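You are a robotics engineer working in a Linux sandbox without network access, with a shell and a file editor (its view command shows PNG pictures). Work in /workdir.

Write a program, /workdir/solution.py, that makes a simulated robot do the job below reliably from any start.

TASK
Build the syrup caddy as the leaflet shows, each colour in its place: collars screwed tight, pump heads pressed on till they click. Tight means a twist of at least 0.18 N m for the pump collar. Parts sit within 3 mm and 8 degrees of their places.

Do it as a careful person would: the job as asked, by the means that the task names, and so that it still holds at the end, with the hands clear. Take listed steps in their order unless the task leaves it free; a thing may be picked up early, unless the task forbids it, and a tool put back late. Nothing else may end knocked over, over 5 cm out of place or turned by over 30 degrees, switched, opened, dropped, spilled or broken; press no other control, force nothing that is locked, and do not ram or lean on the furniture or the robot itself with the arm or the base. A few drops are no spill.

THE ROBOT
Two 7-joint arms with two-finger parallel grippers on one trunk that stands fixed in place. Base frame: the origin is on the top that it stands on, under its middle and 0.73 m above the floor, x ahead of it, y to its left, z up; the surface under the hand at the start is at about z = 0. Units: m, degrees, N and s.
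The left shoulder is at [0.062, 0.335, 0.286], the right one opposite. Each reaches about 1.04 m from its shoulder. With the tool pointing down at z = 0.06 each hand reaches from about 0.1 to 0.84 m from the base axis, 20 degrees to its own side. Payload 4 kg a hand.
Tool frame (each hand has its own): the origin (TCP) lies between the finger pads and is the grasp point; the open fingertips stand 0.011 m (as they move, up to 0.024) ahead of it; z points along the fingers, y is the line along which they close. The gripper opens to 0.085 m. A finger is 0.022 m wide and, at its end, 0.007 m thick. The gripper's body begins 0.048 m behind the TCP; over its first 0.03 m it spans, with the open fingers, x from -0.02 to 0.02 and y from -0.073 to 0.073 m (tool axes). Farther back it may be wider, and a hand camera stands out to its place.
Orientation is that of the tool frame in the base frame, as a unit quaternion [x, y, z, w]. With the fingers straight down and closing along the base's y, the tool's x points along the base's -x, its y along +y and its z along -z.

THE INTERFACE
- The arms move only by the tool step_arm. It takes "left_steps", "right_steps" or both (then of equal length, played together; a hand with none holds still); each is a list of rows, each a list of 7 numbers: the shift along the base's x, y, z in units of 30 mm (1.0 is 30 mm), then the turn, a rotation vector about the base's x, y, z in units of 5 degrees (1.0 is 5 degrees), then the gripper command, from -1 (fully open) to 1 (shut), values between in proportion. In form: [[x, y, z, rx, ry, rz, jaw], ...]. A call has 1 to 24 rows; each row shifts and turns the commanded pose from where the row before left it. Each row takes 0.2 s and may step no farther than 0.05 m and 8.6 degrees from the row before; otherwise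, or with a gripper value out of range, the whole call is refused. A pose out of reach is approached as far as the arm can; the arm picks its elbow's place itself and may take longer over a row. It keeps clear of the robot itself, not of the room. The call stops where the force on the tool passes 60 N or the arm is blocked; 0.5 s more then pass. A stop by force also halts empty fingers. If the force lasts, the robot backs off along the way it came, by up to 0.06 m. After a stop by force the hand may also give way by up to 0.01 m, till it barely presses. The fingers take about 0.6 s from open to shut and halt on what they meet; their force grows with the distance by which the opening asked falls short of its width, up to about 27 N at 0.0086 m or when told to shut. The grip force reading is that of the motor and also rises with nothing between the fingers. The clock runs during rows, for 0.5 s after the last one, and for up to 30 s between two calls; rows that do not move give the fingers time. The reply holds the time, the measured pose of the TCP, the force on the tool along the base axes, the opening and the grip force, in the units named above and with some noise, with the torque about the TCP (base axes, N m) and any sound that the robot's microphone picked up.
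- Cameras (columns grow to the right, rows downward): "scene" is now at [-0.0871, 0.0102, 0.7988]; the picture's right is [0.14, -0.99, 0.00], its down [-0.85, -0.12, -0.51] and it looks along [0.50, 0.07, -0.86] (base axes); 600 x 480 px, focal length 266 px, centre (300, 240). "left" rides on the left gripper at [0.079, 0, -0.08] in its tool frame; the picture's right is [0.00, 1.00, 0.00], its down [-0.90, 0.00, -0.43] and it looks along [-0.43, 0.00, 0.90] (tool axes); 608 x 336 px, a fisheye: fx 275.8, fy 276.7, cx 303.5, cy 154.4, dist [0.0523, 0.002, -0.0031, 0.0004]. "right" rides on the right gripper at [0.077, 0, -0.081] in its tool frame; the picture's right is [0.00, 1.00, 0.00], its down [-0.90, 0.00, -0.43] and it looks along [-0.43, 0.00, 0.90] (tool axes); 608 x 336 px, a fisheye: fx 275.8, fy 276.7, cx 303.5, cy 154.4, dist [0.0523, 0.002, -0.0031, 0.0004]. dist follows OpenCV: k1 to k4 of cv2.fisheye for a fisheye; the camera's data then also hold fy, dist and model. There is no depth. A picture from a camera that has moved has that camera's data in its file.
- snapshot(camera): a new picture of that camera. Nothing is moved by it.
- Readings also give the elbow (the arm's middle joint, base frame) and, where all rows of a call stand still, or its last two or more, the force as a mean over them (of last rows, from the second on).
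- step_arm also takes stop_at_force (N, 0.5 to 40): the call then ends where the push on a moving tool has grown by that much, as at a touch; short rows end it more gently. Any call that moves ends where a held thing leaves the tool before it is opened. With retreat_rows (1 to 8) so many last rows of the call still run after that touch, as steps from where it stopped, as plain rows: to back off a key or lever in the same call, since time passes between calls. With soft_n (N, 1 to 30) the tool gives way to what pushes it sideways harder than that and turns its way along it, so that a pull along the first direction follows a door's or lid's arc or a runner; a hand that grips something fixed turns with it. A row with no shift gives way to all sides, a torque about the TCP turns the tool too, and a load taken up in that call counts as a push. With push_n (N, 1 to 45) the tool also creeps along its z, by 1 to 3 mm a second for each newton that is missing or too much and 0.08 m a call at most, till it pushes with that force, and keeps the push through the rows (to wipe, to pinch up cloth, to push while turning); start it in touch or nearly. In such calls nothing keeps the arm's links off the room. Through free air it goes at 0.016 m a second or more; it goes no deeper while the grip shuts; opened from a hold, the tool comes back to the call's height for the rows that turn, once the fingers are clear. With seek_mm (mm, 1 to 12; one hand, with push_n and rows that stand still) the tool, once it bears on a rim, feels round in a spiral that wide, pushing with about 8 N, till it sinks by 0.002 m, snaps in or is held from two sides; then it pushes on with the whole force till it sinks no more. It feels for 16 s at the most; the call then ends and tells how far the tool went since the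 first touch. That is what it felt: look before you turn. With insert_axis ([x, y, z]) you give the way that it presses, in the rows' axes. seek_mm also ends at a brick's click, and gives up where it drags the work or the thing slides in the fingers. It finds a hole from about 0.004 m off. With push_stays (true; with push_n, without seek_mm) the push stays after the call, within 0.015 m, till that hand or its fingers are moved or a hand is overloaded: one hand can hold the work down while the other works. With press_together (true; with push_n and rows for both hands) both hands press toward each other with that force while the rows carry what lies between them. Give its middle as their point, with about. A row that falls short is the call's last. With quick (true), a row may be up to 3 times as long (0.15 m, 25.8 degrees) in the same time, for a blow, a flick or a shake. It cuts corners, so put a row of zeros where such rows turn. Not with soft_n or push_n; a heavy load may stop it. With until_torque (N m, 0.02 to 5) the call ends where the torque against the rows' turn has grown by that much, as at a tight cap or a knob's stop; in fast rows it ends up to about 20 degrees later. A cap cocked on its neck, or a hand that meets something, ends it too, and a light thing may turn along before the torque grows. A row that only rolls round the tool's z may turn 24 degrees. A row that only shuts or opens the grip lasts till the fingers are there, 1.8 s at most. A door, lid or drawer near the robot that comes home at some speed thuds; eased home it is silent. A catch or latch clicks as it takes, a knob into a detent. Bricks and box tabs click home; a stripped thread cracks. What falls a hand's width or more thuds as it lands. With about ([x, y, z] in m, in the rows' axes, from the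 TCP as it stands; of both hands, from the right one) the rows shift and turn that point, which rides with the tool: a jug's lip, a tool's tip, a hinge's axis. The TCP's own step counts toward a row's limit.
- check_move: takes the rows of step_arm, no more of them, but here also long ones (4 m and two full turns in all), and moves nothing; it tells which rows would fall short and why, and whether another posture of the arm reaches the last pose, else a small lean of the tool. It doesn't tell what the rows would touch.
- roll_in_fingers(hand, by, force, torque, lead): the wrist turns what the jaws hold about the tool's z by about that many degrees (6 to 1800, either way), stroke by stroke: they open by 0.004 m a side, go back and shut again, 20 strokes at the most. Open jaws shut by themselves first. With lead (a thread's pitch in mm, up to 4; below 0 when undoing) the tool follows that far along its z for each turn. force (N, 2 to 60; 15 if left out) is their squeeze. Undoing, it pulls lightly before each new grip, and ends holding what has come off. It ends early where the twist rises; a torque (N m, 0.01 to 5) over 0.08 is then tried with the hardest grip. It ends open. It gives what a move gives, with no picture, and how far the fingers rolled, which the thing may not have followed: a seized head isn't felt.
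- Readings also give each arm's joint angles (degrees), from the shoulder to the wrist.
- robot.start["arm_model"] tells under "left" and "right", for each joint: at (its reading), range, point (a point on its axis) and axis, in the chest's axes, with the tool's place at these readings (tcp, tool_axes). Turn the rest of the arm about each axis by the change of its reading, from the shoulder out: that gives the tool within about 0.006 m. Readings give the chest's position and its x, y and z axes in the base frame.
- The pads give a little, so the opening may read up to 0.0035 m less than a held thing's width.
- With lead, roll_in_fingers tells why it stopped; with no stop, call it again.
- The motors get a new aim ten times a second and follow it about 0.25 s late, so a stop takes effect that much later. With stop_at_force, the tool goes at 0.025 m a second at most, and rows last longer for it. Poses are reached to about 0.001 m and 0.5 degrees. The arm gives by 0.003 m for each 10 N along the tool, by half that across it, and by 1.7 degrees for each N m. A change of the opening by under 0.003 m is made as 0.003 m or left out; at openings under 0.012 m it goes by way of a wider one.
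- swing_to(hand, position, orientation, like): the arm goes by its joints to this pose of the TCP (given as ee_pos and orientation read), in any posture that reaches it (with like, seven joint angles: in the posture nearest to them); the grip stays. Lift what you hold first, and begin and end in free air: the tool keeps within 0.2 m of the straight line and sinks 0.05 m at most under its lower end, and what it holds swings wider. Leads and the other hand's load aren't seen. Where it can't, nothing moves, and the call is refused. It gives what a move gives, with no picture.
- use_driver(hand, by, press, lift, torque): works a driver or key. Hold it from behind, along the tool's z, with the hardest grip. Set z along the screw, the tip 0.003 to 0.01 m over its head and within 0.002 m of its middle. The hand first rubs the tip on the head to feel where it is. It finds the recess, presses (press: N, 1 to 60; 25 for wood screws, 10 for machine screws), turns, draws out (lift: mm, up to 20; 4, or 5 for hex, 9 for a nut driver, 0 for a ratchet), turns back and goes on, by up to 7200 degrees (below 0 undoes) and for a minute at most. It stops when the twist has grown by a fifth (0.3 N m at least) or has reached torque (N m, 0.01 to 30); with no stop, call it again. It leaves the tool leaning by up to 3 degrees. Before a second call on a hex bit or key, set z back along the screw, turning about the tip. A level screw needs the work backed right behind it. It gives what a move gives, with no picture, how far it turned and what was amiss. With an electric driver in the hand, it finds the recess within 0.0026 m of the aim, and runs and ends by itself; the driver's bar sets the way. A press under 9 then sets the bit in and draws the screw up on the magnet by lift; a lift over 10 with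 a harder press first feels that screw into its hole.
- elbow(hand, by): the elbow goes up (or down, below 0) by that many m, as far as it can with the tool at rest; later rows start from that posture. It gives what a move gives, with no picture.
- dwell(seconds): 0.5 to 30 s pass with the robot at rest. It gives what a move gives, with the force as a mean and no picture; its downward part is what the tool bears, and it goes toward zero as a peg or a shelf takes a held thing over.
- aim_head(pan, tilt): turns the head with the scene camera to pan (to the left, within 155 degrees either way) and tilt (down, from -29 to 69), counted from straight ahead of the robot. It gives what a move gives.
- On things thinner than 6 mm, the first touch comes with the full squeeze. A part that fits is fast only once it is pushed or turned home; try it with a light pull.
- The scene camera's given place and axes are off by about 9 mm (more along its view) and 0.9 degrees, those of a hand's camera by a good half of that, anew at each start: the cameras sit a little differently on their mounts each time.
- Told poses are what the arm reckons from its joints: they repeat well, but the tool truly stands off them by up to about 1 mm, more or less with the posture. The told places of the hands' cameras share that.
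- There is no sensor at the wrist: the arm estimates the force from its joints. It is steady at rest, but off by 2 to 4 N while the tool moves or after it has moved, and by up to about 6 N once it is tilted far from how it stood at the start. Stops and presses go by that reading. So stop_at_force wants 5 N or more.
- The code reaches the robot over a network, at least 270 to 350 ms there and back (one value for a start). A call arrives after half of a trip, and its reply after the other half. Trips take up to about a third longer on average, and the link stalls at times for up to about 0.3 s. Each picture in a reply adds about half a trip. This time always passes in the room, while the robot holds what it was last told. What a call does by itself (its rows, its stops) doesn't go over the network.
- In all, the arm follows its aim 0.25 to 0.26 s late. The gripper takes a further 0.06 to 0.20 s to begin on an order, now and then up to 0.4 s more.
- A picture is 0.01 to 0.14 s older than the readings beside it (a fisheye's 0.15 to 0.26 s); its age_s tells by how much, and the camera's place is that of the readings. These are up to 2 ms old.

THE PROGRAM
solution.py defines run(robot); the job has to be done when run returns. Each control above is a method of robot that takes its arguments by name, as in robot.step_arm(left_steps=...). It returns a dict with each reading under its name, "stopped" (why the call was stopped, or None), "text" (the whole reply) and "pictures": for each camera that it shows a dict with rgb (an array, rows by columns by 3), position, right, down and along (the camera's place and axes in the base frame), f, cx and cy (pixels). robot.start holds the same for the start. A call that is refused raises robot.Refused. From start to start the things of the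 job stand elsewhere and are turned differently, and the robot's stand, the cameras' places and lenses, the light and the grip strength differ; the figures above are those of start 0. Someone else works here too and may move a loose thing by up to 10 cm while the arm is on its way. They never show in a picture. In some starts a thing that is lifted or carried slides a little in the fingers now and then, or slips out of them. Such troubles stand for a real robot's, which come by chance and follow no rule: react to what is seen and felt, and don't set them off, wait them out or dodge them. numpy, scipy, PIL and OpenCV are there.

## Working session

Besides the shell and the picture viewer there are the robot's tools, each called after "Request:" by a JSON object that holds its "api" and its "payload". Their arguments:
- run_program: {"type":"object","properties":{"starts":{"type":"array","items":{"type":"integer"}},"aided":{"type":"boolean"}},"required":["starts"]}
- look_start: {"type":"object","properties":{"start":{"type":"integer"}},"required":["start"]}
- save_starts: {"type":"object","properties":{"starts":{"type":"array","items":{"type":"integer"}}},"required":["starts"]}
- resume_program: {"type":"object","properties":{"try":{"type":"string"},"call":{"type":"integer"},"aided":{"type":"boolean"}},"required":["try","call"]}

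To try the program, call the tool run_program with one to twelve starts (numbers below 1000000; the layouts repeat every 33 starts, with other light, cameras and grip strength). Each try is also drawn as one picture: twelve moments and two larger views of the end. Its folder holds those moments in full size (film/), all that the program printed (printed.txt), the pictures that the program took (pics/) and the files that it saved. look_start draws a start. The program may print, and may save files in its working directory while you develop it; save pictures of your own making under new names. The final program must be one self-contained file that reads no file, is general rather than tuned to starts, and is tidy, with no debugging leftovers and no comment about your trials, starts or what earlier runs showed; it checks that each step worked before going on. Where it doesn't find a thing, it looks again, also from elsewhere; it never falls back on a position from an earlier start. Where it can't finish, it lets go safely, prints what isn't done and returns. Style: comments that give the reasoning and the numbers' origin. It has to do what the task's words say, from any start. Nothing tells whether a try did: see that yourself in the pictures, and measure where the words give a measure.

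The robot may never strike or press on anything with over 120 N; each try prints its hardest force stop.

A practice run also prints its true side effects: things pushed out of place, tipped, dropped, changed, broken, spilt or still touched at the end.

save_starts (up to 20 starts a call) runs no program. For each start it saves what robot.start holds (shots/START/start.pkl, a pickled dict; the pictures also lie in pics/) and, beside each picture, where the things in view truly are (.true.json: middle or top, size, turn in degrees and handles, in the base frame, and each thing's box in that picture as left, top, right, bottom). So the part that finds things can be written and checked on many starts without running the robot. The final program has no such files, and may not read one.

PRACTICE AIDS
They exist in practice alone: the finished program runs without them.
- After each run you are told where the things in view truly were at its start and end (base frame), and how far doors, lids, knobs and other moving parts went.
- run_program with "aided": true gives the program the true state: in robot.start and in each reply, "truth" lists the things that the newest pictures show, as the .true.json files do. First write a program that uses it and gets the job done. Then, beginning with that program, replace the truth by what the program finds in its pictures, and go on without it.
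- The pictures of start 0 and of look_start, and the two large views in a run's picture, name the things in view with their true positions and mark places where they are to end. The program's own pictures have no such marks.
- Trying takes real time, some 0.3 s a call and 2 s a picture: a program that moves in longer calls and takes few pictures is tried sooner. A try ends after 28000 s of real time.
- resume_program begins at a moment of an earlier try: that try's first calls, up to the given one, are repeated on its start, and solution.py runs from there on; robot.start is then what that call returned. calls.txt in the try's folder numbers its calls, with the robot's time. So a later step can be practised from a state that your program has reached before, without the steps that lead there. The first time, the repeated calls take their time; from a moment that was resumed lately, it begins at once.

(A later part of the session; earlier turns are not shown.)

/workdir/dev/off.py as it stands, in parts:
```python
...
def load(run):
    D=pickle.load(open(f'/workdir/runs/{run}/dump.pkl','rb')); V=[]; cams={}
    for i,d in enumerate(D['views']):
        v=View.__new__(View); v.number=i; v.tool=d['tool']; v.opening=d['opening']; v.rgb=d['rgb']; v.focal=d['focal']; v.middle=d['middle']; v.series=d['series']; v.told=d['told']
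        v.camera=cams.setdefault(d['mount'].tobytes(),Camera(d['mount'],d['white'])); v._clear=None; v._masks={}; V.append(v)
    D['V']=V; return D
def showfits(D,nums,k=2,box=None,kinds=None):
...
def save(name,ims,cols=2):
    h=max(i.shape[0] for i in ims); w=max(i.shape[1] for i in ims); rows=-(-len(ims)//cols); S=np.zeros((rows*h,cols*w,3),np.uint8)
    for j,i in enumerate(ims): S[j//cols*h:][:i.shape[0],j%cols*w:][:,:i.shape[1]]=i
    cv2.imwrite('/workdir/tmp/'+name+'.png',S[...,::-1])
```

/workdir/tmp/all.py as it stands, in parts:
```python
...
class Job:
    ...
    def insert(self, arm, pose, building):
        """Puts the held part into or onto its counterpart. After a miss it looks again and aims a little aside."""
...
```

```bash
cd /workdir; W=330 dev/L 011_start2 480 880 '(step_arm|swing_to)|fit metal|sits_right|measure_seat|to_go_on|> insert|measure_held|search|confirm|to_pick|build_in' | cut -c1-330 | head -40;  echo; W=170 dev/L 011_start2 890 979 'fit metal|sits_right|to_go_on' | tail -32; rm -f tmp/*.png; cat > tmp/a.py <<'EOF'
import sys; sys.path.insert(0,'/workdir/dev')
from off import *
D=load('011_start2'); save('a',showfits(D,[48,50,51,53,66,67],box=(154,20,454,290),kinds=('pump','collar','head')),3)
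EOF
OMP_NUM_THREADS=1 python3 tmp/a.py
```

```text
481 > tighten (left black collar)
483 fit white pump v50 [394.1 38.7 22.3|t0.3 y15.1] -> [394.1 38.6 22.3|t0.3 y15.1] share 0.03
557 221 roll_in_fingers l {'by': 1200, 'force': 20, 'torque': 0.26, 'lead': 3} [395.4 38.2 136.2|t179.4 y105.1] F [1.2, -1.4, -1.7] w 0.0539  ('fingers rolled', 930.0) ('strokes', 6)
583 222 roll_in_fingers l {'by': 1200, 'force': 20, 'torque': 0.26, 'lead': 3} [395.8 38.7 134.8|t179.5 y179.3] F [2.1, 0.3, -0.7] w 0.0539 the twist at the wrist rose to the torque asked for ('fingers rolled', 144.0) ('strokes', 3)
585 fit white pump v51 [395.8 38.5 22.4|t0.3 y15.2] -> [395.8 38.4 22.4|t0.3 y15.2] share 0.04
585 fit black collar v51 [396.4 38.4 105.5|t0.0 y0.1] -> [396.2 38.4 105.0|t0.6 y0.6] share 0.60
607 fit black collar v52 [364.6 144.6 8.8|t0.2 y1.0] -> [367.4 141.9 8.2|t0.4 y2.1] share 0.71
607 fit black collar v52 [364.4 144.3 9.8|t0.1 y-2.8] -> [367.0 142.8 9.8|t0.4 y-2.9] share 0.63
622 fit white pump v54 [397.3 -51.9 22.6|t0.3 y29.7] -> [397.5 -51.8 22.6|t0.3 y29.7] share 0.52
632 = lower (right [396.8 -52.2 114.5|t0.2 y30.1] 0.046 8) -> -0.00104 
635 > tighten (right black collar)
644 fit white pump v55 [396.4 -52.3 22.5|t0.3 y29.7] -> [396.7 -52.1 22.5|t0.2 y29.7] share 0.27
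716 252 roll_in_fingers r {'by': 1200, 'force': 20, 'torque': 0.26, 'lead': 3} [395.6 -50.7 135.5|t179.5 y-174.8] F [1.1, 1.5, 0.6] w 0.0539  ('fingers rolled', 940.0) ('strokes', 6)
743 253 roll_in_fingers r {'by': 1200, 'force': 20, 'torque': 0.26, 'lead': 3} [395.6 -51.5 134.6|t179.3 y-90.6] F [-0.1, 2.0, 3.7] w 0.0539 the twist at the wrist rose to the torque asked for ('fingers rolled', 144.0) ('strokes', 3)
744 fit white pump v56 [397.6 -50.2 22.5|t0.2 y29.7] -> [397.5 -50.2 22.5|t0.2 y29.7] share 0.25
744 fit black collar v56 [397.9 -50.1 105.5|t0.0 y0.0] -> [397.0 -49.8 105.0|t0.2 y-0.5] share 0.65
759 fit black collar v57 [267.9 39.9 0.2|t0.0 y1.6] -> [268.8 39.3 -0.1|t2.7 y0.2] share 0.67
759 fit black collar v57 [267.0 40.6 -0.0|t0.3 y-0.7] -> [269.0 39.0 -0.1|t0.3 y-1.7] share 0.60
782 fit white pump v59 [396.6 -140.2 22.8|t0.5 y29.8] -> [397.0 -140.0 22.8|t0.4 y29.8] share 0.51
791 = lower (right [396.1 -140.6 114.7|t0.2 y104.9] 0.046 8) -> -0.0003931 
795 > tighten (right black collar)
802 fit white pump v60 [395.9 -139.2 22.8|t0.4 y29.8] -> [396.2 -139.2 22.8|t0.4 y29.8] share 0.18
875 286 roll_in_fingers r {'by': 1200, 'force': 20, 'torque': 0.26, 'lead': 3} [395.2 -139.0 136.4|t179.7 y170.0] F [0.9, 2.2, 1.8] w 0.0537  ('fingers rolled', 940.0) ('strokes', 6)

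938 = measure_seat (lime head v64) -> [397.0 35.3 150.2|t0.2 y179.7] caddy [380.0 -52.7 -0.6|t0.2 y-90.3] ERR[-0.1 -2.7 -1.1] true t0 y-90.0
940 304 st r {3} [400.1 39.4 199.2|t175.7 y36.1] F [-0.9, 0.6, 2.5] w 0.0275 
941 305 st r {1} [401.5 40.6 199.9|t175.2 y35.5] F [-1.3, 2.0, 2.7] w 0.0275 
942 306 st r {1} [401.3 40.6 199.1|t175.6 y35.5] F [-1.4, 1.7, 2.9] w 0.0275 
945 307 st r {5, sf: 6} [401.1 41.0 193.1|t175.8 y36.0] F [-1.1, 2.0, 3.2] w 0.0275 stopped in row 5 (right hand): the force on the tool changed by as much as was asked; 
945 = lower (right [397.0 35.3 155.2|t0.2 y179.7] 0.005 6) -> 0.0026 
948 308 st r {12, sf: 22} [404.0 42.8 190.1|t175.8 y35.5] F [1.0, 0.6, 23.6] w 0.0275 
950 309 st r {7, sf: 12} [397.5 38.4 217.1|t174.7 y36.0] F [-0.9, 1.8, 1.5] w 0.0275 
952 310 st r {3, sf: 12} [400.5 40.7 230.7|t175.8 y35.6] F [-0.2, 0.9, 2.8] w 0.0275 
952 search lime head v65 [396.7 35.8 195.3|t0.3 y179.5] -> [394.5 34.7 197.3|t7.2 y-177.4] share 0.78
952 = measure_held (right) -> v65 [394.5 34.7 197.3|t7.2 y-177.4] ERR[-2.3 -3.1 -3.9] true t6 y-85.0 inhand [-5.9 1.3 33.9|t177.1 y-147.3]
952 fit white pump v65 [396.5 36.5 22.3|t0.3 y14.9] -> [396.7 36.5 22.3|t0.3 y14.9] share 0.42
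952 = measure_seat (lime head v65) -> [397.1 35.7 150.1|t0.2 y179.8] caddy [379.8 -52.3 -0.6|t0.2 y-90.2] ERR[-0.2 -2.2 -1.1] true t0 y-90.0
954 312 st r {2} [399.7 38.8 198.7|t177.2 y32.5] F [1.2, 1.3, 2.1] w 0.0275 
955 313 st r {1} [399.7 38.8 197.2|t177.3 y32.5] F [1.4, 0.9, 2.7] w 0.0275 
956 314 st r {1} [399.7 40.1 198.2|t176.8 y32.5] F [0.9, -0.1, 1.6] w 0.0275 
958 315 st r {5, sf: 6} [399.8 39.9 190.8|t176.7 y32.5] F [0.6, 1.0, 3.1] w 0.0275 stopped in row 5 (right hand): the force on the tool changed by as much as was asked; t
958 = lower (right [397.1 35.7 155.1|t0.2 y179.8] 0.005 6) -> 0.001465 
961 316 st r {11, sf: 22} [403.4 41.7 186.5|t176.4 y32.6] F [2.9, 4.1, 17.7] w 0.0273 
964 317 st r {8, sf: 12} [395.6 35.7 218.8|t177.8 y32.5] F [-0.1, 0.9, 1.0] w 0.0273 
965 318 st r {2, sf: 12} [400.4 39.5 229.1|t177.4 y32.5] F [-0.1, 1.2, 0.3] w 0.0273 
965 search lime head v66 [397.6 35.8 194.9|t0.5 y179.8] -> [395.3 32.5 199.8|t19.0 y-179.9] share 0.76
965 = measure_held (right) -> v66 [395.3 32.5 199.8|t19.0 y-179.9] ERR[-1.  -3.7 -4.5] true t24 y-88.0 inhand [-9.4 2.9 28.9|t158.6 y-147.4]
965 fit white pump v66 [397.0 36.3 22.3|t0.3 y14.9] -> [396.8 36.5 22.3|t0.2 y14.9] share 0.42
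965 = measure_seat (lime head v66) -> [397.0 35.9 150.1|t0.2 y179.7] caddy [380.1 -52.4 -0.7|t0.2 y-90.3] ERR[ 0.  -2.3 -1.2] true t0 y-90.0
968 320 st r {4} [395.3 33.8 195.2|t158.2 y29.0] F [1.7, 2.0, -0.2] w 0.0273 
969 321 st r {1} [395.3 34.7 193.5|t158.9 y29.6] F [0.5, 2.0, 0.9] w 0.0273 
970 322 st r {1} [395.8 34.2 195.1|t158.3 y29.2] F [0.5, 3.1, 0.6] w 0.0273 
972 323 st r {5, sf: 6} [396.8 34.6 185.2|t158.6 y29.6] F [-0.8, 2.2, 5.4] w 0.0273 
972 = lower (right [397.0 34.9 155.1|t0.2 y179.7] 0.005 6) -> -0.0004288 
975 324 st r {10, sf: 22} [396.6 35.3 181.8|t157.9 y29.6] F [-2.1, -1.7, 22.8] w 0.0273 
977 325 st r {8, sf: 12} [394.0 34.8 213.1|t159.3 y29.1] F [1.0, 0.3, 1.0] w 0.0273 
```

View /workdir/tmp/a.png

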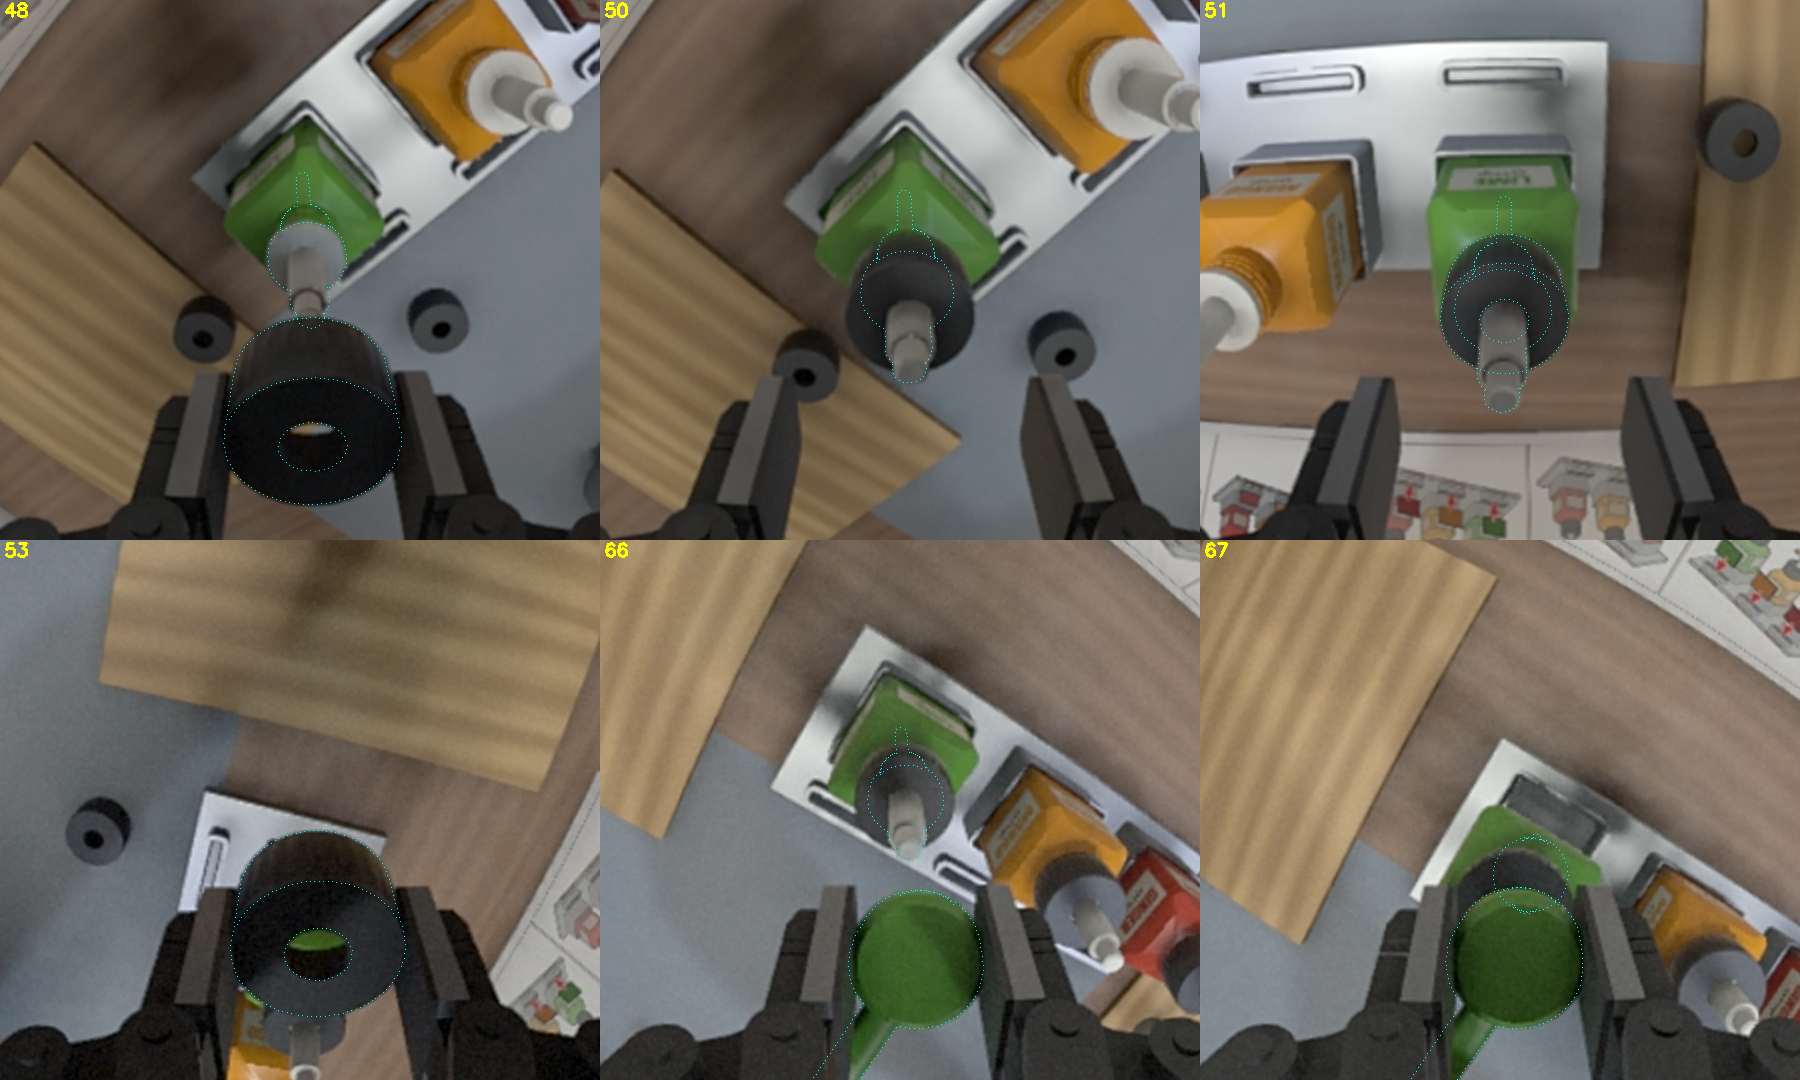

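```bash
cd /workdir; grep -n 'slipped\|left the\|!' runs/011_start0/log.txt | grep -v PRINT | cut -c1-260 | head -12; echo; n=$(grep -n 'left the' runs/011_start0/log.txt | head -1 | cut -d: -f1); sed -n "$((n-9)),$((n))p" runs/011_start0/log.txt | cut -c1-200; echo; W=150 dev/L 011_start20 300 470 'fit metal|sits_right|to_go_on|measure_seat|(step_arm|swing_to) . \{[^s]*steps.: 1\}|build_in|> insert' | tail -32
```

```text
59: 159.7    36    51 step_arm l {'left_steps': 20, 'stop_at_force': 12} [367.6 149.1 152.4|t178.9 y-8.4] F [-0.8, 1.2, -1.0] w 0.0127 q [29, 18, -3, 117, 2, 44, -24] stopped in row 20 (left hand): the held thing left the tool; the commanded pose is now the me
60: 159.7    36 ! insert (left [366.8 148.2 12.4|t0.2 y-8.6] True) the lime bottle slipped out of the fingers
61: 159.7    36 ! build_in (lime bottle) the lime bottle slipped out of the fingers
110: 277.8    47 ! insert (right [366.8 148.2 12.4|t0.2 y171.4] True) the lime bottle slipped out of the fingers
111: 277.8    47 ! build_in (lime bottle) the lime bottle slipped out of the fingers
150: 361.0    50    129 swing_to r {} [409.8 -377.6 199.8|t151.6 y-152.1] F [1.9, 0.7, 1.0] w 0.0036 q [-26, 5, 2, 133, -46, 33, -88] stopped (right hand): the held thing left the tool; the commanded pose is now the measured one ('heard', 'thud')
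151: 361.0    50 ! look_at ([ 0.4822 -0.3558  0.0266]) the right arm was stopped: stopped (right hand): the held thing left the tool; the commanded pose is now the measured one
152: 361.0    50 ! find (lime bottle) the right arm was stopped: stopped (right hand): the held thing left the tool; the commanded pose is now the measured one
205: 468.2    61    170 swing_to l {} [362.7 52.7 396.2|t162.2 y-155.6] F [-1.5, 1.6, -0.5] w 0.0 q [26, 1, -12, 92, -6, 70, 119] stopped (left hand): the held thing left the tool; the commanded pose is now the measured one ('heard', 'thud')
206: 468.2    61 ! insert (left [366.8 148.2 12.4|t0.2 y-8.6] True) the lime bottle slipped out of the fingers
207: 468.2    61 ! build_in (lime bottle) the lime bottle slipped out of the fingers
481: 882.1   111 ! build_in (white pump) the white pump doesn't keep still for a grasp

 142.8    36    45 step_arm l {'left_steps': 1} [421.9 332.1 144.3|t179.3 y20.7] F [1.4, -1.0, 0.3] w 0.0684 q [2, 20, 2, 116, 0, 44, -20] 
 146.3    36    46 step_arm l {'left_steps': 13, 'stop_at_force': 8} [422.0 332.3 94.8|t179.7 y20.7] F [1.4, -0.4, 0.9] w 0.0684 q [0, 26, 0, 120, 0, 34, -21] 
 148.3    36    47 step_arm l {'left_steps': 1} [422.2 332.3 95.1|t179.7 y20.7] F [1.5, -0.8, 0.7] w 0.0536 q [0, 26, 0, 120, 0, 34, -21] 
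 151.0    36    48 step_arm l {'left_steps': 9} [421.4 332.4 259.3|t179.7 y20.7] F [0.2, -0.6, 0.0] w 0.0536 q [0, 10, 0, 104, 0, 65, -20] 
 151.0    36     search lime bottle v19 [421.7 332.8 174.9|t0.3 y20.7] -> [420.2 330.8 172.5|t0.8 y20.3] share 0.68
 151.0    36 = measure_held (left) -> v19 [420.2 330.8 172.5|t0.8 y20.3] ERR[-1.2 -1.7 -0.5] true t0 y110.0 inhand [-2.1 1.3 86.8|t178.9 y0.4]
 151.0    36 = to_go_on (left) -> (build [366.8 148.2 12.4|t0.2 y-8.6]) 
 151.0    36 > insert (left [366.8 148.2 12.4|t0.2 y-8.6] True)
 154.6    36    50 swing_to l {} [367.8 148.9 260.9|t178.7 y-8.0] F [1.0, 2.3, 1.0] w 0.0536 q [29, 9, -3, 106, 1, 64, -24] 
 159.7    36    51 step_arm l {'left_steps': 20, 'stop_at_force': 12} [367.6 149.1 152.4|t178.9 y-8.4] F [-0.8, 1.2, -1.0] w 0.0127 q [29, 18, -3, 117, 2, 44, -24] stopped in row 20 (left hand): the h

396 search white pump v39 [385.2 -164.9 188.1|t0.1 y3.6] -> [385.9 -161.8 191.5|t0.4 y8.0] share 0.62
396 = measure_held (right) -> v39 [385.9 -161.8 191.5|t0.4 y8.0] ERR[-0.7  0.   4.5] true t0 y-91.0 inhand [3.0 0.8 126.1|t179.6 y85.7]
400 170 sw r [405.2 37.1 313.6|t179.2 y86.1] F [0.1, 0.0, 0.3] w 0.012 
403 171 st r {9, sf: 12} [406.3 36.5 259.0|t179.3 y86.1] F [0.3, 0.8, 1.7] w 0.012 
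403 search white pump v40 [408.7 38.7 132.9|t0.4 y0.4] -> [409.5 40.2 132.4|t1.4 y-1.3] share 0.38
403 = measure_held (right) -> v40 [409.5 40.2 132.4|t1.4 y-1.3] ERR[-0.5 -0.2  3.4] true t1 y-99.0 inhand [4.5 1.5 126.6|t178.5 y87.4]
403 fit mango bottle v40 [407.8 39.7 13.3|t0.6 y0.5] -> [408.4 38.8 13.4|t0.6 y0.3] share 0.68
412 174 st r {24, sf: 8} [406.2 38.6 189.7|t178.4 y87.7] F [0.8, 1.0, 1.3] w 0.012 
416 175 st r {18, sf: 8} [405.8 39.1 153.9|t178.3 y87.6] F [0.6, 1.0, 1.6] w 0.012 stopped in row 18 (right hand): the force on the tool changed by as
416 = lower (right [407.5 39.6 22.6|t0.3 y0.4] 0.096 8) -> 0.004601 
419 176 st r {11} [405.5 39.1 255.9|t178.3 y87.6] F [-0.7, 0.5, -1.2] w 0.012 
420 177 st r {1, sf: 12} [406.4 38.4 259.1|t178.5 y88.1] F [-0.8, 1.3, -1.0] w 0.012 
420 search white pump v41 [407.7 39.7 132.4|t0.0 y0.7] -> [407.7 39.4 133.0|t0.3 y0.8] share 0.41
420 = measure_held (right) -> v41 [407.7 39.4 133.0|t0.3 y0.8] ERR[-0.3 -0.3  4. ] true t2 y-97.0 inhand [4.2 1.6 126.0|t178.8 y87.3]
420 fit mango bottle v41 [408.6 38.7 13.4|t0.6 y0.3] -> [408.8 37.9 13.4|t0.7 y0.2] share 0.70
431 182 st r {24, sf: 8} [405.9 36.5 188.5|t178.9 y87.7] F [-0.3, -0.3, 1.1] w 0.012 
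436 183 st r {18, sf: 8} [405.9 37.4 153.6|t179.2 y87.7] F [0.5, 0.3, 0.8] w 0.012 stopped in row 18 (right hand): the force on the tool changed by as
436 = lower (right [407.7 38.6 22.7|t0.3 y0.4] 0.096 8) -> 0.0049 
439 184 st r {11} [405.8 37.0 255.2|t178.9 y87.7] F [0.4, 0.1, -1.3] w 0.012 
440 185 st r {1, sf: 12} [405.8 36.9 259.2|t178.9 y87.7] F [0.1, -0.2, -1.1] w 0.012 
440 search white pump v42 [407.7 38.7 133.2|t0.3 y0.5] -> [407.6 38.7 132.2|t0.3 y1.3] share 0.57
440 = measure_held (right) -> v42 [407.6 38.7 132.2|t0.3 y1.3] ERR[-0.7 -0.4  3.2] true t1 y-97.0 inhand [4.2 1.5 126.9|t178.9 y86.4]
440 fit mango bottle v42 [408.6 38.0 13.5|t0.7 y0.2] -> [408.6 37.3 13.5|t0.7 y0.1] share 0.66
450 190 st r {24, sf: 8} [405.0 34.4 190.3|t179.1 y86.9] F [0.6, 0.9, 0.9] w 0.012 
454 191 st r {18, sf: 8} [405.6 37.4 153.3|t179.3 y87.0] F [0.5, 1.1, 1.5] w 0.012 stopped in row 18 (right hand): the force on the tool changed by as
454 = lower (right [407.3 36.7 22.7|t0.3 y0.4] 0.096 8) -> 0.00364 
457 192 st r {11} [405.7 37.5 255.6|t179.3 y86.9] F [0.5, 0.3, -1.1] w 0.012 
458 193 st r {1, sf: 12} [406.4 36.2 260.5|t179.0 y86.9] F [-0.6, 0.8, -1.5] w 0.012 
458 search white pump v43 [407.7 38.2 133.5|t0.1 y0.5] -> [407.7 38.8 134.5|t0.3 y3.1] share 0.54
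458 = measure_held (right) -> v43 [407.7 38.8 134.5|t0.3 y3.1] ERR[-0.4 -0.5  4.5] true t0 y-98.0 inhand [4.8 1.4 125.9|t178.8 y83.8]
458 fit mango bottle v43 [408.7 37.2 13.5|t0.7 y0.1] -> [408.8 38.5 13.5|t0.7 y0.2] share 0.69
468 198 st r {24, sf: 8} [406.2 38.5 188.8|t178.7 y84.3] F [-0.2, 1.6, 0.9] w 0.012 
```

```bash
cd /workdir; W=160 dev/L 011_start0 160 470 'fit |sits_right|search|measure_seat|build_in|PRINT|Trying| step_arm . \{[^s]*steps.: 1\}' | grep -Ev '^[0-9]+ [0-9]+ sw .*w 0.08' | head -70
```

```text
161 52 st l {2} [367.5 149.4 198.1|t178.8 y-8.4] F [-1.3, 0.4, -0.9] w 0.0 
162 53 sw l [350.6 154.5 197.3|t180.0 y-20.1] F [2.0, -1.3, -0.2] w 0.0 
167 55 sw l [308.8 99.4 198.6|t150.0 y-140.0] F [-1.3, 1.4, 0.9] w 0.0 
170 57 sw l [380.8 73.4 198.5|t150.1 y-80.1] F [1.4, 0.3, -0.9] w 0.0 
170 = recognise (lime bottle) -> 0.2159 [364.1 147.7 0.1|t0.1 y82.8] ERR[ 17.1  -4.3 -16.9] true t56 y81.0
170 > survey (left)
178 59 sw l [420.2 59.7 240.5|t158.1 y170.1] F [-0.1, -1.4, -2.2] w 0.0 
182 61 sw l [400.0 99.8 269.9|t179.8 y179.8] F [0.9, 0.7, -2.4] w 0.0 
184 63 sw l [329.5 29.5 230.2|t168.2 y164.8] F [1.5, 1.2, 0.9] w 0.0 
187 65 sw l [419.6 290.8 300.6|t179.8 y-170.2] F [1.3, 0.5, -2.0] w 0.0 
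193 67 sw l [449.9 -0.6 260.1|t169.9 y-125.3] F [1.8, 0.7, -0.4] w 0.0 
196 69 sw l [329.1 220.2 290.4|t179.7 y-85.1] F [1.6, -3.3, -0.5] w 0.0 
201 71 sw l [360.1 300.1 289.9|t179.8 y-9.8] F [0.6, 0.6, -1.5] w 0.0 
206 73 sw l [299.8 79.1 269.8|t179.7 y9.8] F [-0.8, 2.1, 1.0] w 0.0 
211 75 sw l [420.0 199.9 269.8|t175.1 y114.8] F [-0.7, -1.3, 0.2] w 0.0 
211 = recognise (lime bottle) -> 0.6751 [387.8 144.8 41.8|t55.9 y-9.4] ERR[-2.6 -0.6  1.5] true t56 y81.0
211 > look_at ([0.3444 0.1514 0.04  ])
220 77 sw l [421.2 151.4 198.5|t149.9 y0.1] F [2.7, 0.1, 1.8] w 0.0 
225 79 sw l [272.3 125.3 198.1|t149.9 y-159.9] F [2.2, -2.9, -0.3] w 0.0 
229 81 sw l [331.3 76.4 198.2|t150.1 y-100.0] F [1.2, -0.7, -0.4] w 0.0 
229 = recognise (lime bottle) -> 0.6705 [387.6 144.5 42.6|t55.9 y-9.5] ERR[-2.8 -1.   2.2] true t56 y81.0
229 = to_pick (lime bottle) -> (right G(0, 30, 0) build [366.8 148.2 12.4|t0.2 y171.4]) 
238 84 sw l [329.9 310.5 400.2|t179.7 y0.3] F [0.2, -2.2, -1.2] w 0.0 
244 85 sw r [300.2 157.5 192.0|t154.0 y-8.9] F [1.3, 0.7, 0.0] w 0.0684 
247 86 st r {9, sf: 12} [301.6 156.8 138.0|t153.9 y-9.4] F [1.1, 0.6, 0.5] w 0.0681 
247 = confirm (lime bottle v35) -> True [389.7 146.2 42.0|t55.5 y-9.5] ERR[-0.5  0.7  2. ] true t56 y81.0
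254 89 st r {13, sf: 8} [325.9 156.2 93.7|t154.6 y-9.3] F [1.5, 0.8, 0.8] w 0.0681 
255 90 st r {1, sf: 8} [324.7 156.2 93.2|t154.5 y-8.8] F [1.6, 0.8, 0.7] w 0.0684 
259 92 st r {8} [325.0 155.6 245.6|t154.7 y-8.9] F [1.5, 1.1, 0.0] w 0.0536 
259 = measure_held (right) -> v36 [389.9 146.3 195.7|t55.8 y-8.7] ERR[-0.5  1.2  1.5] true t57 y81.0 inhand [37.8 -0.4 73.1|t149.5 y-0.3]
259 = to_go_on (right) -> (build [366.8 148.2 12.4|t0.2 y171.4]) 
259 > insert (right [366.8 148.2 12.4|t0.2 y171.4] True)
265 94 sw r [367.7 50.4 200.2|t147.2 y60.8] F [2.7, 1.5, 0.2] w 0.0536 
272 95 sw r [362.5 150.0 256.8|t149.6 y171.5] F [2.8, 1.5, -0.5] w 0.0536 
277 96 st r {20, sf: 12} [361.7 154.5 145.4|t149.3 y171.0] F [0.7, 5.3, 5.6] w 0.0445 
277 ! insert (right [366.8 148.2 12.4|t0.2 y171.4] True) the lime bottle slipped out of the fingers
277 > find (lime bottle)
277 > look_at ([0.3662 0.1533 0.04  ])
277 = recognise (lime bottle) -> 0 [366.5 154.0 63.2|t0.8 y171.6] ERR[  19.2    1.3 -107.8] true t57 y81.0
277 > look_at ([0.3662 0.1533 0.04  ])
279 97 st r {2} [362.6 150.1 191.0|t149.6 y171.7] F [2.0, 1.3, -0.9] w 0.0437 
284 98 sw r [329.9 -309.6 400.1|t179.8 y-0.2] F [1.6, 1.4, 0.1] w 0.0437 
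287 99 sw l [424.7 201.8 198.0|t149.8 y39.9] F [1.0, 3.0, -0.2] w 0.0 
291 101 sw l [424.6 104.1 198.0|t150.1 y-39.9] F [1.4, 1.8, -1.2] w 0.0 
296 103 sw l [353.4 228.0 198.0|t150.0 y100.0] F [-1.2, -0.2, -0.4] w 0.0 
296 = recognise (lime bottle) -> 0.1204 [505.2 -225.9 0.0|t10.1 y38.1] ERR[ 138.7   78.4 -303.8] true t26 y94.0
296 > survey (left)
308 105 sw l [420.2 60.5 240.4|t158.0 y170.2] F [-0.6, 1.0, -0.6] w 0.0 
311 107 sw l [400.0 100.4 269.7|t179.7 y180.0] F [2.1, 0.2, -0.5] w 0.0 
313 109 sw l [329.8 29.9 229.7|t168.0 y164.7] F [1.6, 0.4, 1.2] w 0.0 
316 111 sw l [419.6 289.9 299.8|t180.0 y-169.9] F [-0.1, -0.4, -0.1] w 0.0 
322 113 sw l [450.1 0.0 259.5|t170.0 y-125.1] F [0.4, 0.9, 1.1] w 0.0 
326 115 sw l [329.8 220.4 290.2|t179.8 y-84.9] F [2.8, -1.9, 0.3] w 0.0 
330 117 sw l [360.2 300.4 289.7|t179.9 y-10.1] F [0.3, -0.8, 0.8] w 0.0 
335 119 sw l [300.0 79.7 270.0|t179.7 y9.8] F [1.6, 0.5, 1.8] w 0.0 
340 121 sw l [420.4 200.0 270.1|t174.8 y114.8] F [-1.0, -1.4, -0.2] w 0.0 
340 = recognise (lime bottle) -> 0.09823 [494.5 -407.4 24.8|t88.0 y-76.5] ERR[ 124.2  -47.8 -329.4] true t27 y94.0
340 > look_at ([ 0.4822 -0.3558  0.0266])
350 123 sw l [330.3 310.5 399.7|t179.8 y0.0] F [3.4, -0.5, 0.1] w 0.0 
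353 124 sw r [497.5 -442.4 196.2|t150.2 y-79.8] F [-0.2, 0.1, 1.0] w 0.0437 
358 126 sw r [399.5 -385.6 196.4|t149.9 y-159.9] F [2.8, 1.4, 0.4] w 0.0437 
358 128 sw r [399.5 -385.6 196.4|t149.9 y-159.9] F [2.8, 1.4, 0.4] w 0.0437 
361 129 sw r [409.8 -377.6 199.8|t151.6 y-152.1] F [1.9, 0.7, 1.0] w 0.0036 stopped (right hand): the held thing left the tool; the commanded pose is now the me
361 ! look_at ([ 0.4822 -0.3558  0.0266]) the right arm was stopped: stopped (right hand): the held thing left the tool; the commanded pose is now the measured 
361 ! find (lime bottle) the right arm was stopped: stopped (right hand): the held thing left the tool; the commanded pose is now the measured one
361 > find (lime bottle)
361 > look_at ([ 0.4822 -0.3558  0.0266])
365 130 sw r [519.3 -292.2 199.0|t160.0 y-120.1] F [2.7, 0.6, -0.2] w 0.0 
376 132 sw r [437.5 -278.4 198.2|t150.0 y119.9] F [2.8, 0.5, 0.8] w 0.0 
380 134 sw r [526.7 -278.5 197.9|t150.1 y60.0] F [1.9, 1.3, 0.9] w 0.0 
```

View /workdir/runs/011_start0/film.png

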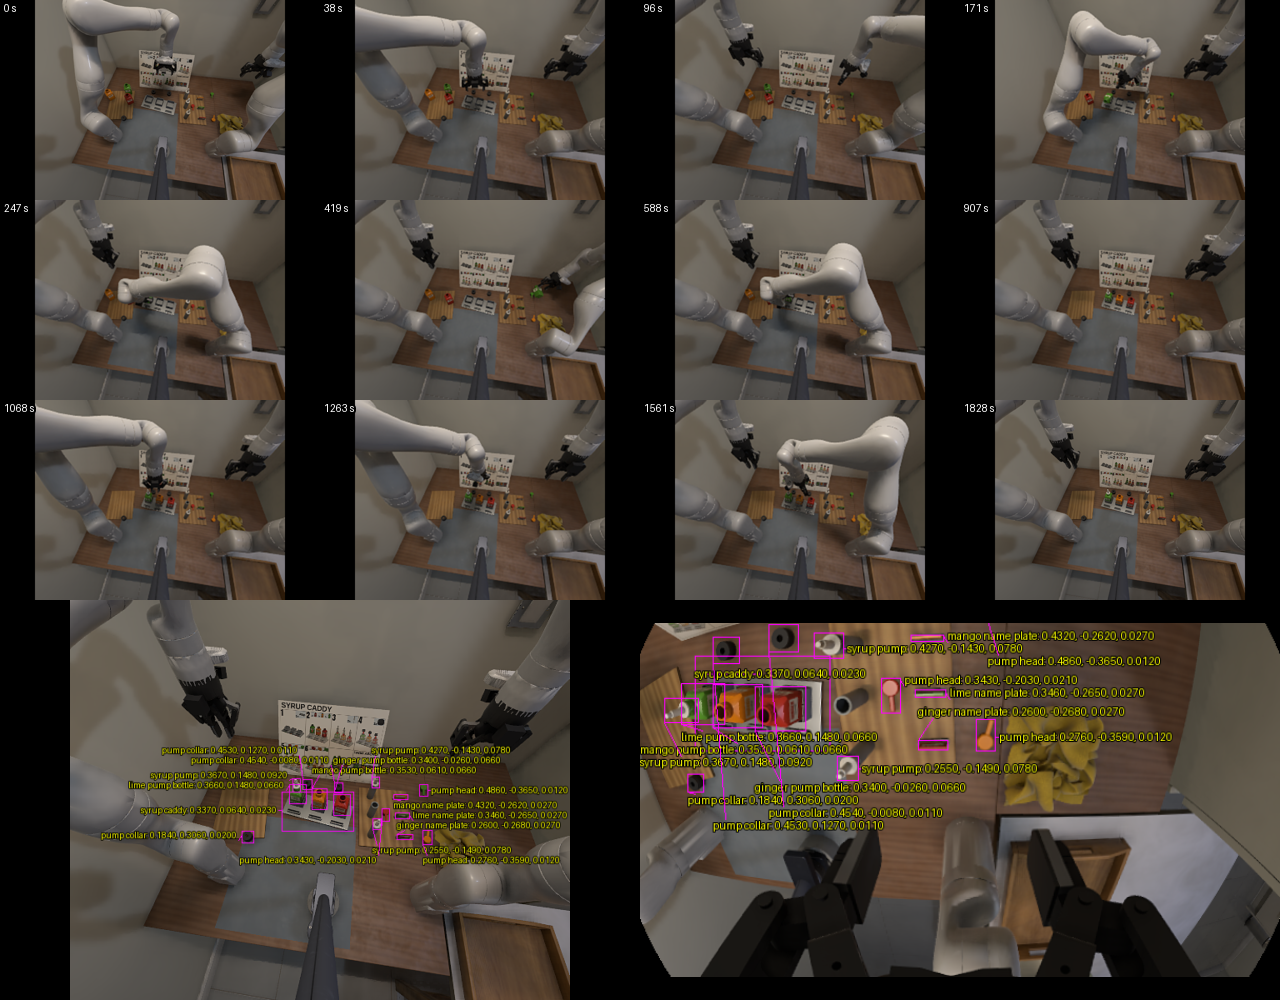

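```bash
cd /workdir; sed -n '50,53p;96,97p' runs/011_start0/calls.txt | cut -c1-300; W=170 dev/L 011_start0 380 900 'fit |sits_right|search|measure_seat|build_in|PRINT|Trying| step_arm . \{[^s]*steps.: 1\}|to_go_on' | grep -Ev '^[0-9]+ [0-9]+ sw .*w 0.0(8| |$)' | cut -c1-170| grep -v ' st .*w 0.0[68]' | head -60; rm -f tmp/*.png; cat > tmp/a.py <<'EOF'
import sys; sys.path.insert(0,'/workdir/dev')
from off import *
D=load('011_start0'); save('a',showfits(D,[19,20,21,35,36,37],k=1),3)
EOF
OMP_NUM_THREADS=1 python3 tmp/a.py
```

```text
50 154.6 s swing_to
51 159.7 s step_arm
52 161.2 s step_arm
53 162.9 s swing_to
96 277.8 s step_arm
97 279.3 s step_arm
380 = recognise (lime bottle) -> 0.1516 [499.7 -441.9 24.9|t88.0 y-81.3] ERR[-30.9  21.4  -7.2] true t90 y-83.0
380 > look_at ([ 0.4911 -0.3896  0.0268])
397 = recognise (lime bottle) -> 0.4629 [472.8 -417.7 33.0|t90.0 y-83.0] ERR[ 3.4 -0.2 -1. ] true t90 y-83.0
397 = to_pick (lime bottle) -> (right G(1, 90, 0) pass G(0, 0, 0)) 
407 144 sw r [531.8 -434.4 203.9|t156.2 y-173.0] F [1.1, 0.9, -0.3] w 0.0684 
413 = confirm (lime bottle v57) -> True [472.7 -417.5 34.5|t91.2 y-80.2] ERR[ 3.2  0.2 -0.6] true t90 y-83.0
429 154 st r {9} [529.2 -413.8 213.4|t155.0 y-173.1] F [0.7, 0.5, 0.0] w 0.0499 
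429 = measure_held (right) -> v58 [472.6 -417.2 208.1|t91.4 y-79.8] ERR[ 3.2  1.3 -0.2] true t90 y-83.0 inhand [56.5 0.3 7.4|t89.8 y104.6]
429 > hand_over (right G(0, 0, 0))
435 156 sw r [355.6 14.0 415.4|t112.5 y-74.9] F [0.1, -1.9, 0.5] w 0.0499 
435 = measure_held (right) -> v59 [361.7 0.7 360.1|t22.5 y-82.0] ERR[0.  2.2 3.1] true t21 y9.0 inhand [56.6 -1.6 8.1|t90.2 y81.7]
446 159 sw l [344.5 59.6 507.3|t157.6 y-170.6] F [-1.5, 0.4, 1.2] w 0.0684 
462 167 sw r [429.8 -243.4 498.0|t146.2 y-39.7] F [1.1, 0.3, 0.0] w 0.064 
464 168 sw r [329.7 -309.6 400.4|t179.9 y-0.3] F [2.3, 1.5, 1.0] w 0.064 
464 = measure_held (left) -> v60 [360.2 -0.1 354.7|t21.4 y-81.6] ERR[-0.2 -0.6 -0.9] true t21 y10.0 inhand [2.0 1.5 89.0|t178.7 y-90.2]
464 > insert (left [366.8 148.2 12.4|t0.2 y-8.6] True)
468 ! insert (left [366.8 148.2 12.4|t0.2 y-8.6] True) the lime bottle slipped out of the fingers
468 > find (lime bottle)
468 > look_at ([0.3669 0.043  0.04  ])
484 = recognise (lime bottle) -> 0.656 [141.3 253.9 24.3|t88.0 y136.7] ERR[ 0.8 -0.5  0.2] true t88 y-43.0
484 > look_at ([0.1798 0.2175 0.0262])
504 = recognise (lime bottle) -> 0.6356 [141.5 252.5 25.5|t88.8 y136.5] ERR[ 1.  -1.9  0.6] true t88 y-43.0
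504 = to_pick (lime bottle) -> (right G(0, 30, 0) build [366.8 148.2 12.4|t0.2 y171.4]) 
530 189 sw r [232.3 165.8 190.1|t121.3 y136.7] F [0.7, -1.7, 0.0] w 0.0681 
536 = confirm (lime bottle v67) -> True [142.1 254.3 24.9|t88.0 y137.3] ERR[ 1.5 -0.2  0.7] true t88 y-43.0
550 197 st r {9} [201.5 197.7 206.4|t122.0 y136.9] F [-0.2, -0.8, -0.5] w 0.0536 
550 = measure_held (right) -> v68 [142.7 254.2 198.7|t87.3 y157.7] ERR[ 2.3 -1.1  2.3] true t89 y-20.0 inhand [36.7 0.9 73.2|t150.7 y-1.1]
550 > insert (right [366.8 148.2 12.4|t0.2 y171.4] True)
554 199 sw r [203.8 177.0 182.5|t164.2 y165.9] F [1.0, 1.1, 0.1] w 0.0536 
558 200 sw r [363.5 147.9 256.1|t150.6 y170.6] F [1.9, 1.3, -0.5] w 0.0536 
563 201 st r {20, sf: 12} [363.2 148.0 142.1|t151.1 y170.4] F [2.1, 0.1, 0.1] w 0.0536 
563 = measure_held (right) -> v69 [368.7 146.8 59.5|t0.7 y170.5] ERR[1.3 0.2 2.5] true t2 y-9.0 inhand [35.0 -0.1 75.1|t150.5 y-0.2]
572 206 st r {16, sf: 15} [361.2 149.2 98.2|t150.0 y171.1] F [-0.1, -2.3, 10.7] w 0.0536 
572 = lower (right [368.5 148.8 12.4|t0.2 y171.3] 0.032 15) -> 0.00317 
573 207 st r {4} [362.0 148.9 129.2|t150.3 y171.3] F [2.3, 1.0, -1.4] w 0.0536 
575 208 st r {3, sf: 12} [361.9 149.6 142.8|t150.2 y171.1] F [1.8, 0.6, -0.9] w 0.0536 
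575 = measure_held (right) -> v70 [369.0 148.6 59.5|t0.5 y171.4] ERR[ 1.6 -0.3  2.5] true t0 y-8.0 inhand [35.2 -0.4 75.9|t150.7 y-0.1]
583 213 st r {16, sf: 15} [360.9 149.9 98.0|t150.3 y171.3] F [-0.5, -2.2, 10.9] w 0.0536 
583 = lower (right [367.8 148.4 12.5|t0.2 y171.4] 0.032 15) -> 0.002118 
587 = to_pick (mango bottle) -> (left G(0, 0, 0) build [355.0 61.4 12.7|t0.2 y-8.8]) 
597 220 sw r [330.1 -310.6 400.4|t179.8 y-0.2] F [2.5, 1.2, 0.7] w 0.0684 
602 221 sw l [349.8 460.2 190.2|t179.7 y-43.5] F [0.5, -1.3, -0.1] w 0.0684 
604 = confirm (mango bottle v72) -> True [349.5 460.9 10.5|t0.8 y46.2] ERR[-0.5 -0.8  1.5] true t0 y137.0
619 230 st l {9} [349.4 459.0 259.4|t179.4 y-43.5] F [0.2, 0.6, 0.3] w 0.0536 
619 = measure_held (left) -> v73 [347.9 460.7 169.7|t1.0 y46.3] ERR[-2.   0.7 -3.3] true t0 y137.0 inhand [-1.8 0.6 89.7|t178.9 y-89.9]
619 > insert (left [355.0 61.4 12.7|t0.2 y-8.8] True)
624 232 sw l [355.3 57.9 263.9|t179.1 y-98.8] F [2.2, 1.3, -0.3] w 0.0536 
629 233 st l {20, sf: 12} [355.2 57.5 149.3|t178.9 y-98.6] F [1.0, -0.5, 1.1] w 0.0536 
629 = measure_held (left) -> v74 [355.4 60.3 60.0|t0.5 y-8.7] ERR[ 0.   1.6 -3. ] true t1 y81.0 inhand [-1.2 0.3 89.4|t178.6 y-89.9]
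638 238 st l {16, sf: 15} [353.2 58.0 100.3|t179.1 y-98.8] F [-1.8, -0.5, 5.5] w 0.0536 
638 = lower (left [352.7 60.7 12.7|t0.2 y-9.1] 0.032 15) -> -0.001698 
641 = to_pick (ginger bottle) -> (left G(0, 0, 0) build [339.2 -26.3 12.9|t0.2 y-8.8]) 
647 244 sw l [333.1 298.9 190.3|t179.9 y-52.9] F [2.5, -0.3, 1.3] w 0.0684 
650 = confirm (ginger bottle v76) -> True [332.7 299.2 10.2|t0.9 y36.5] ERR[-0.2 -0.6  1.2] true t0 y-53.0
666 254 st l {9} [332.3 298.7 259.0|t179.3 y-53.5] F [1.0, -0.9, 0.1] w 0.0536 
666 = measure_held (left) -> v77 [330.0 298.3 173.1|t0.4 y37.1] ERR[-1.7 -0.6 -0.9] true t0 y-53.0 inhand [-0.2 2.6 85.9|t179.2 y-90.5]
666 > insert (left [339.2 -26.3 12.9|t0.2 y-8.8] True)
670 256 sw l [340.6 -27.4 259.6|t179.3 y-99.3] F [1.0, -1.4, -0.7] w 0.0536 
676 257 st l {19, sf: 12} [340.5 -27.1 146.0|t179.3 y-99.2] F [1.7, -1.3, 0.6] w 0.0536 
676 = measure_held (left) -> v78 [340.4 -27.8 60.1|t1.1 y-9.3] ERR[-1.   0.1 -0.9] true t1 y-99.0 inhand [0.6 1.1 85.9|t179.1 y-90.0]
```

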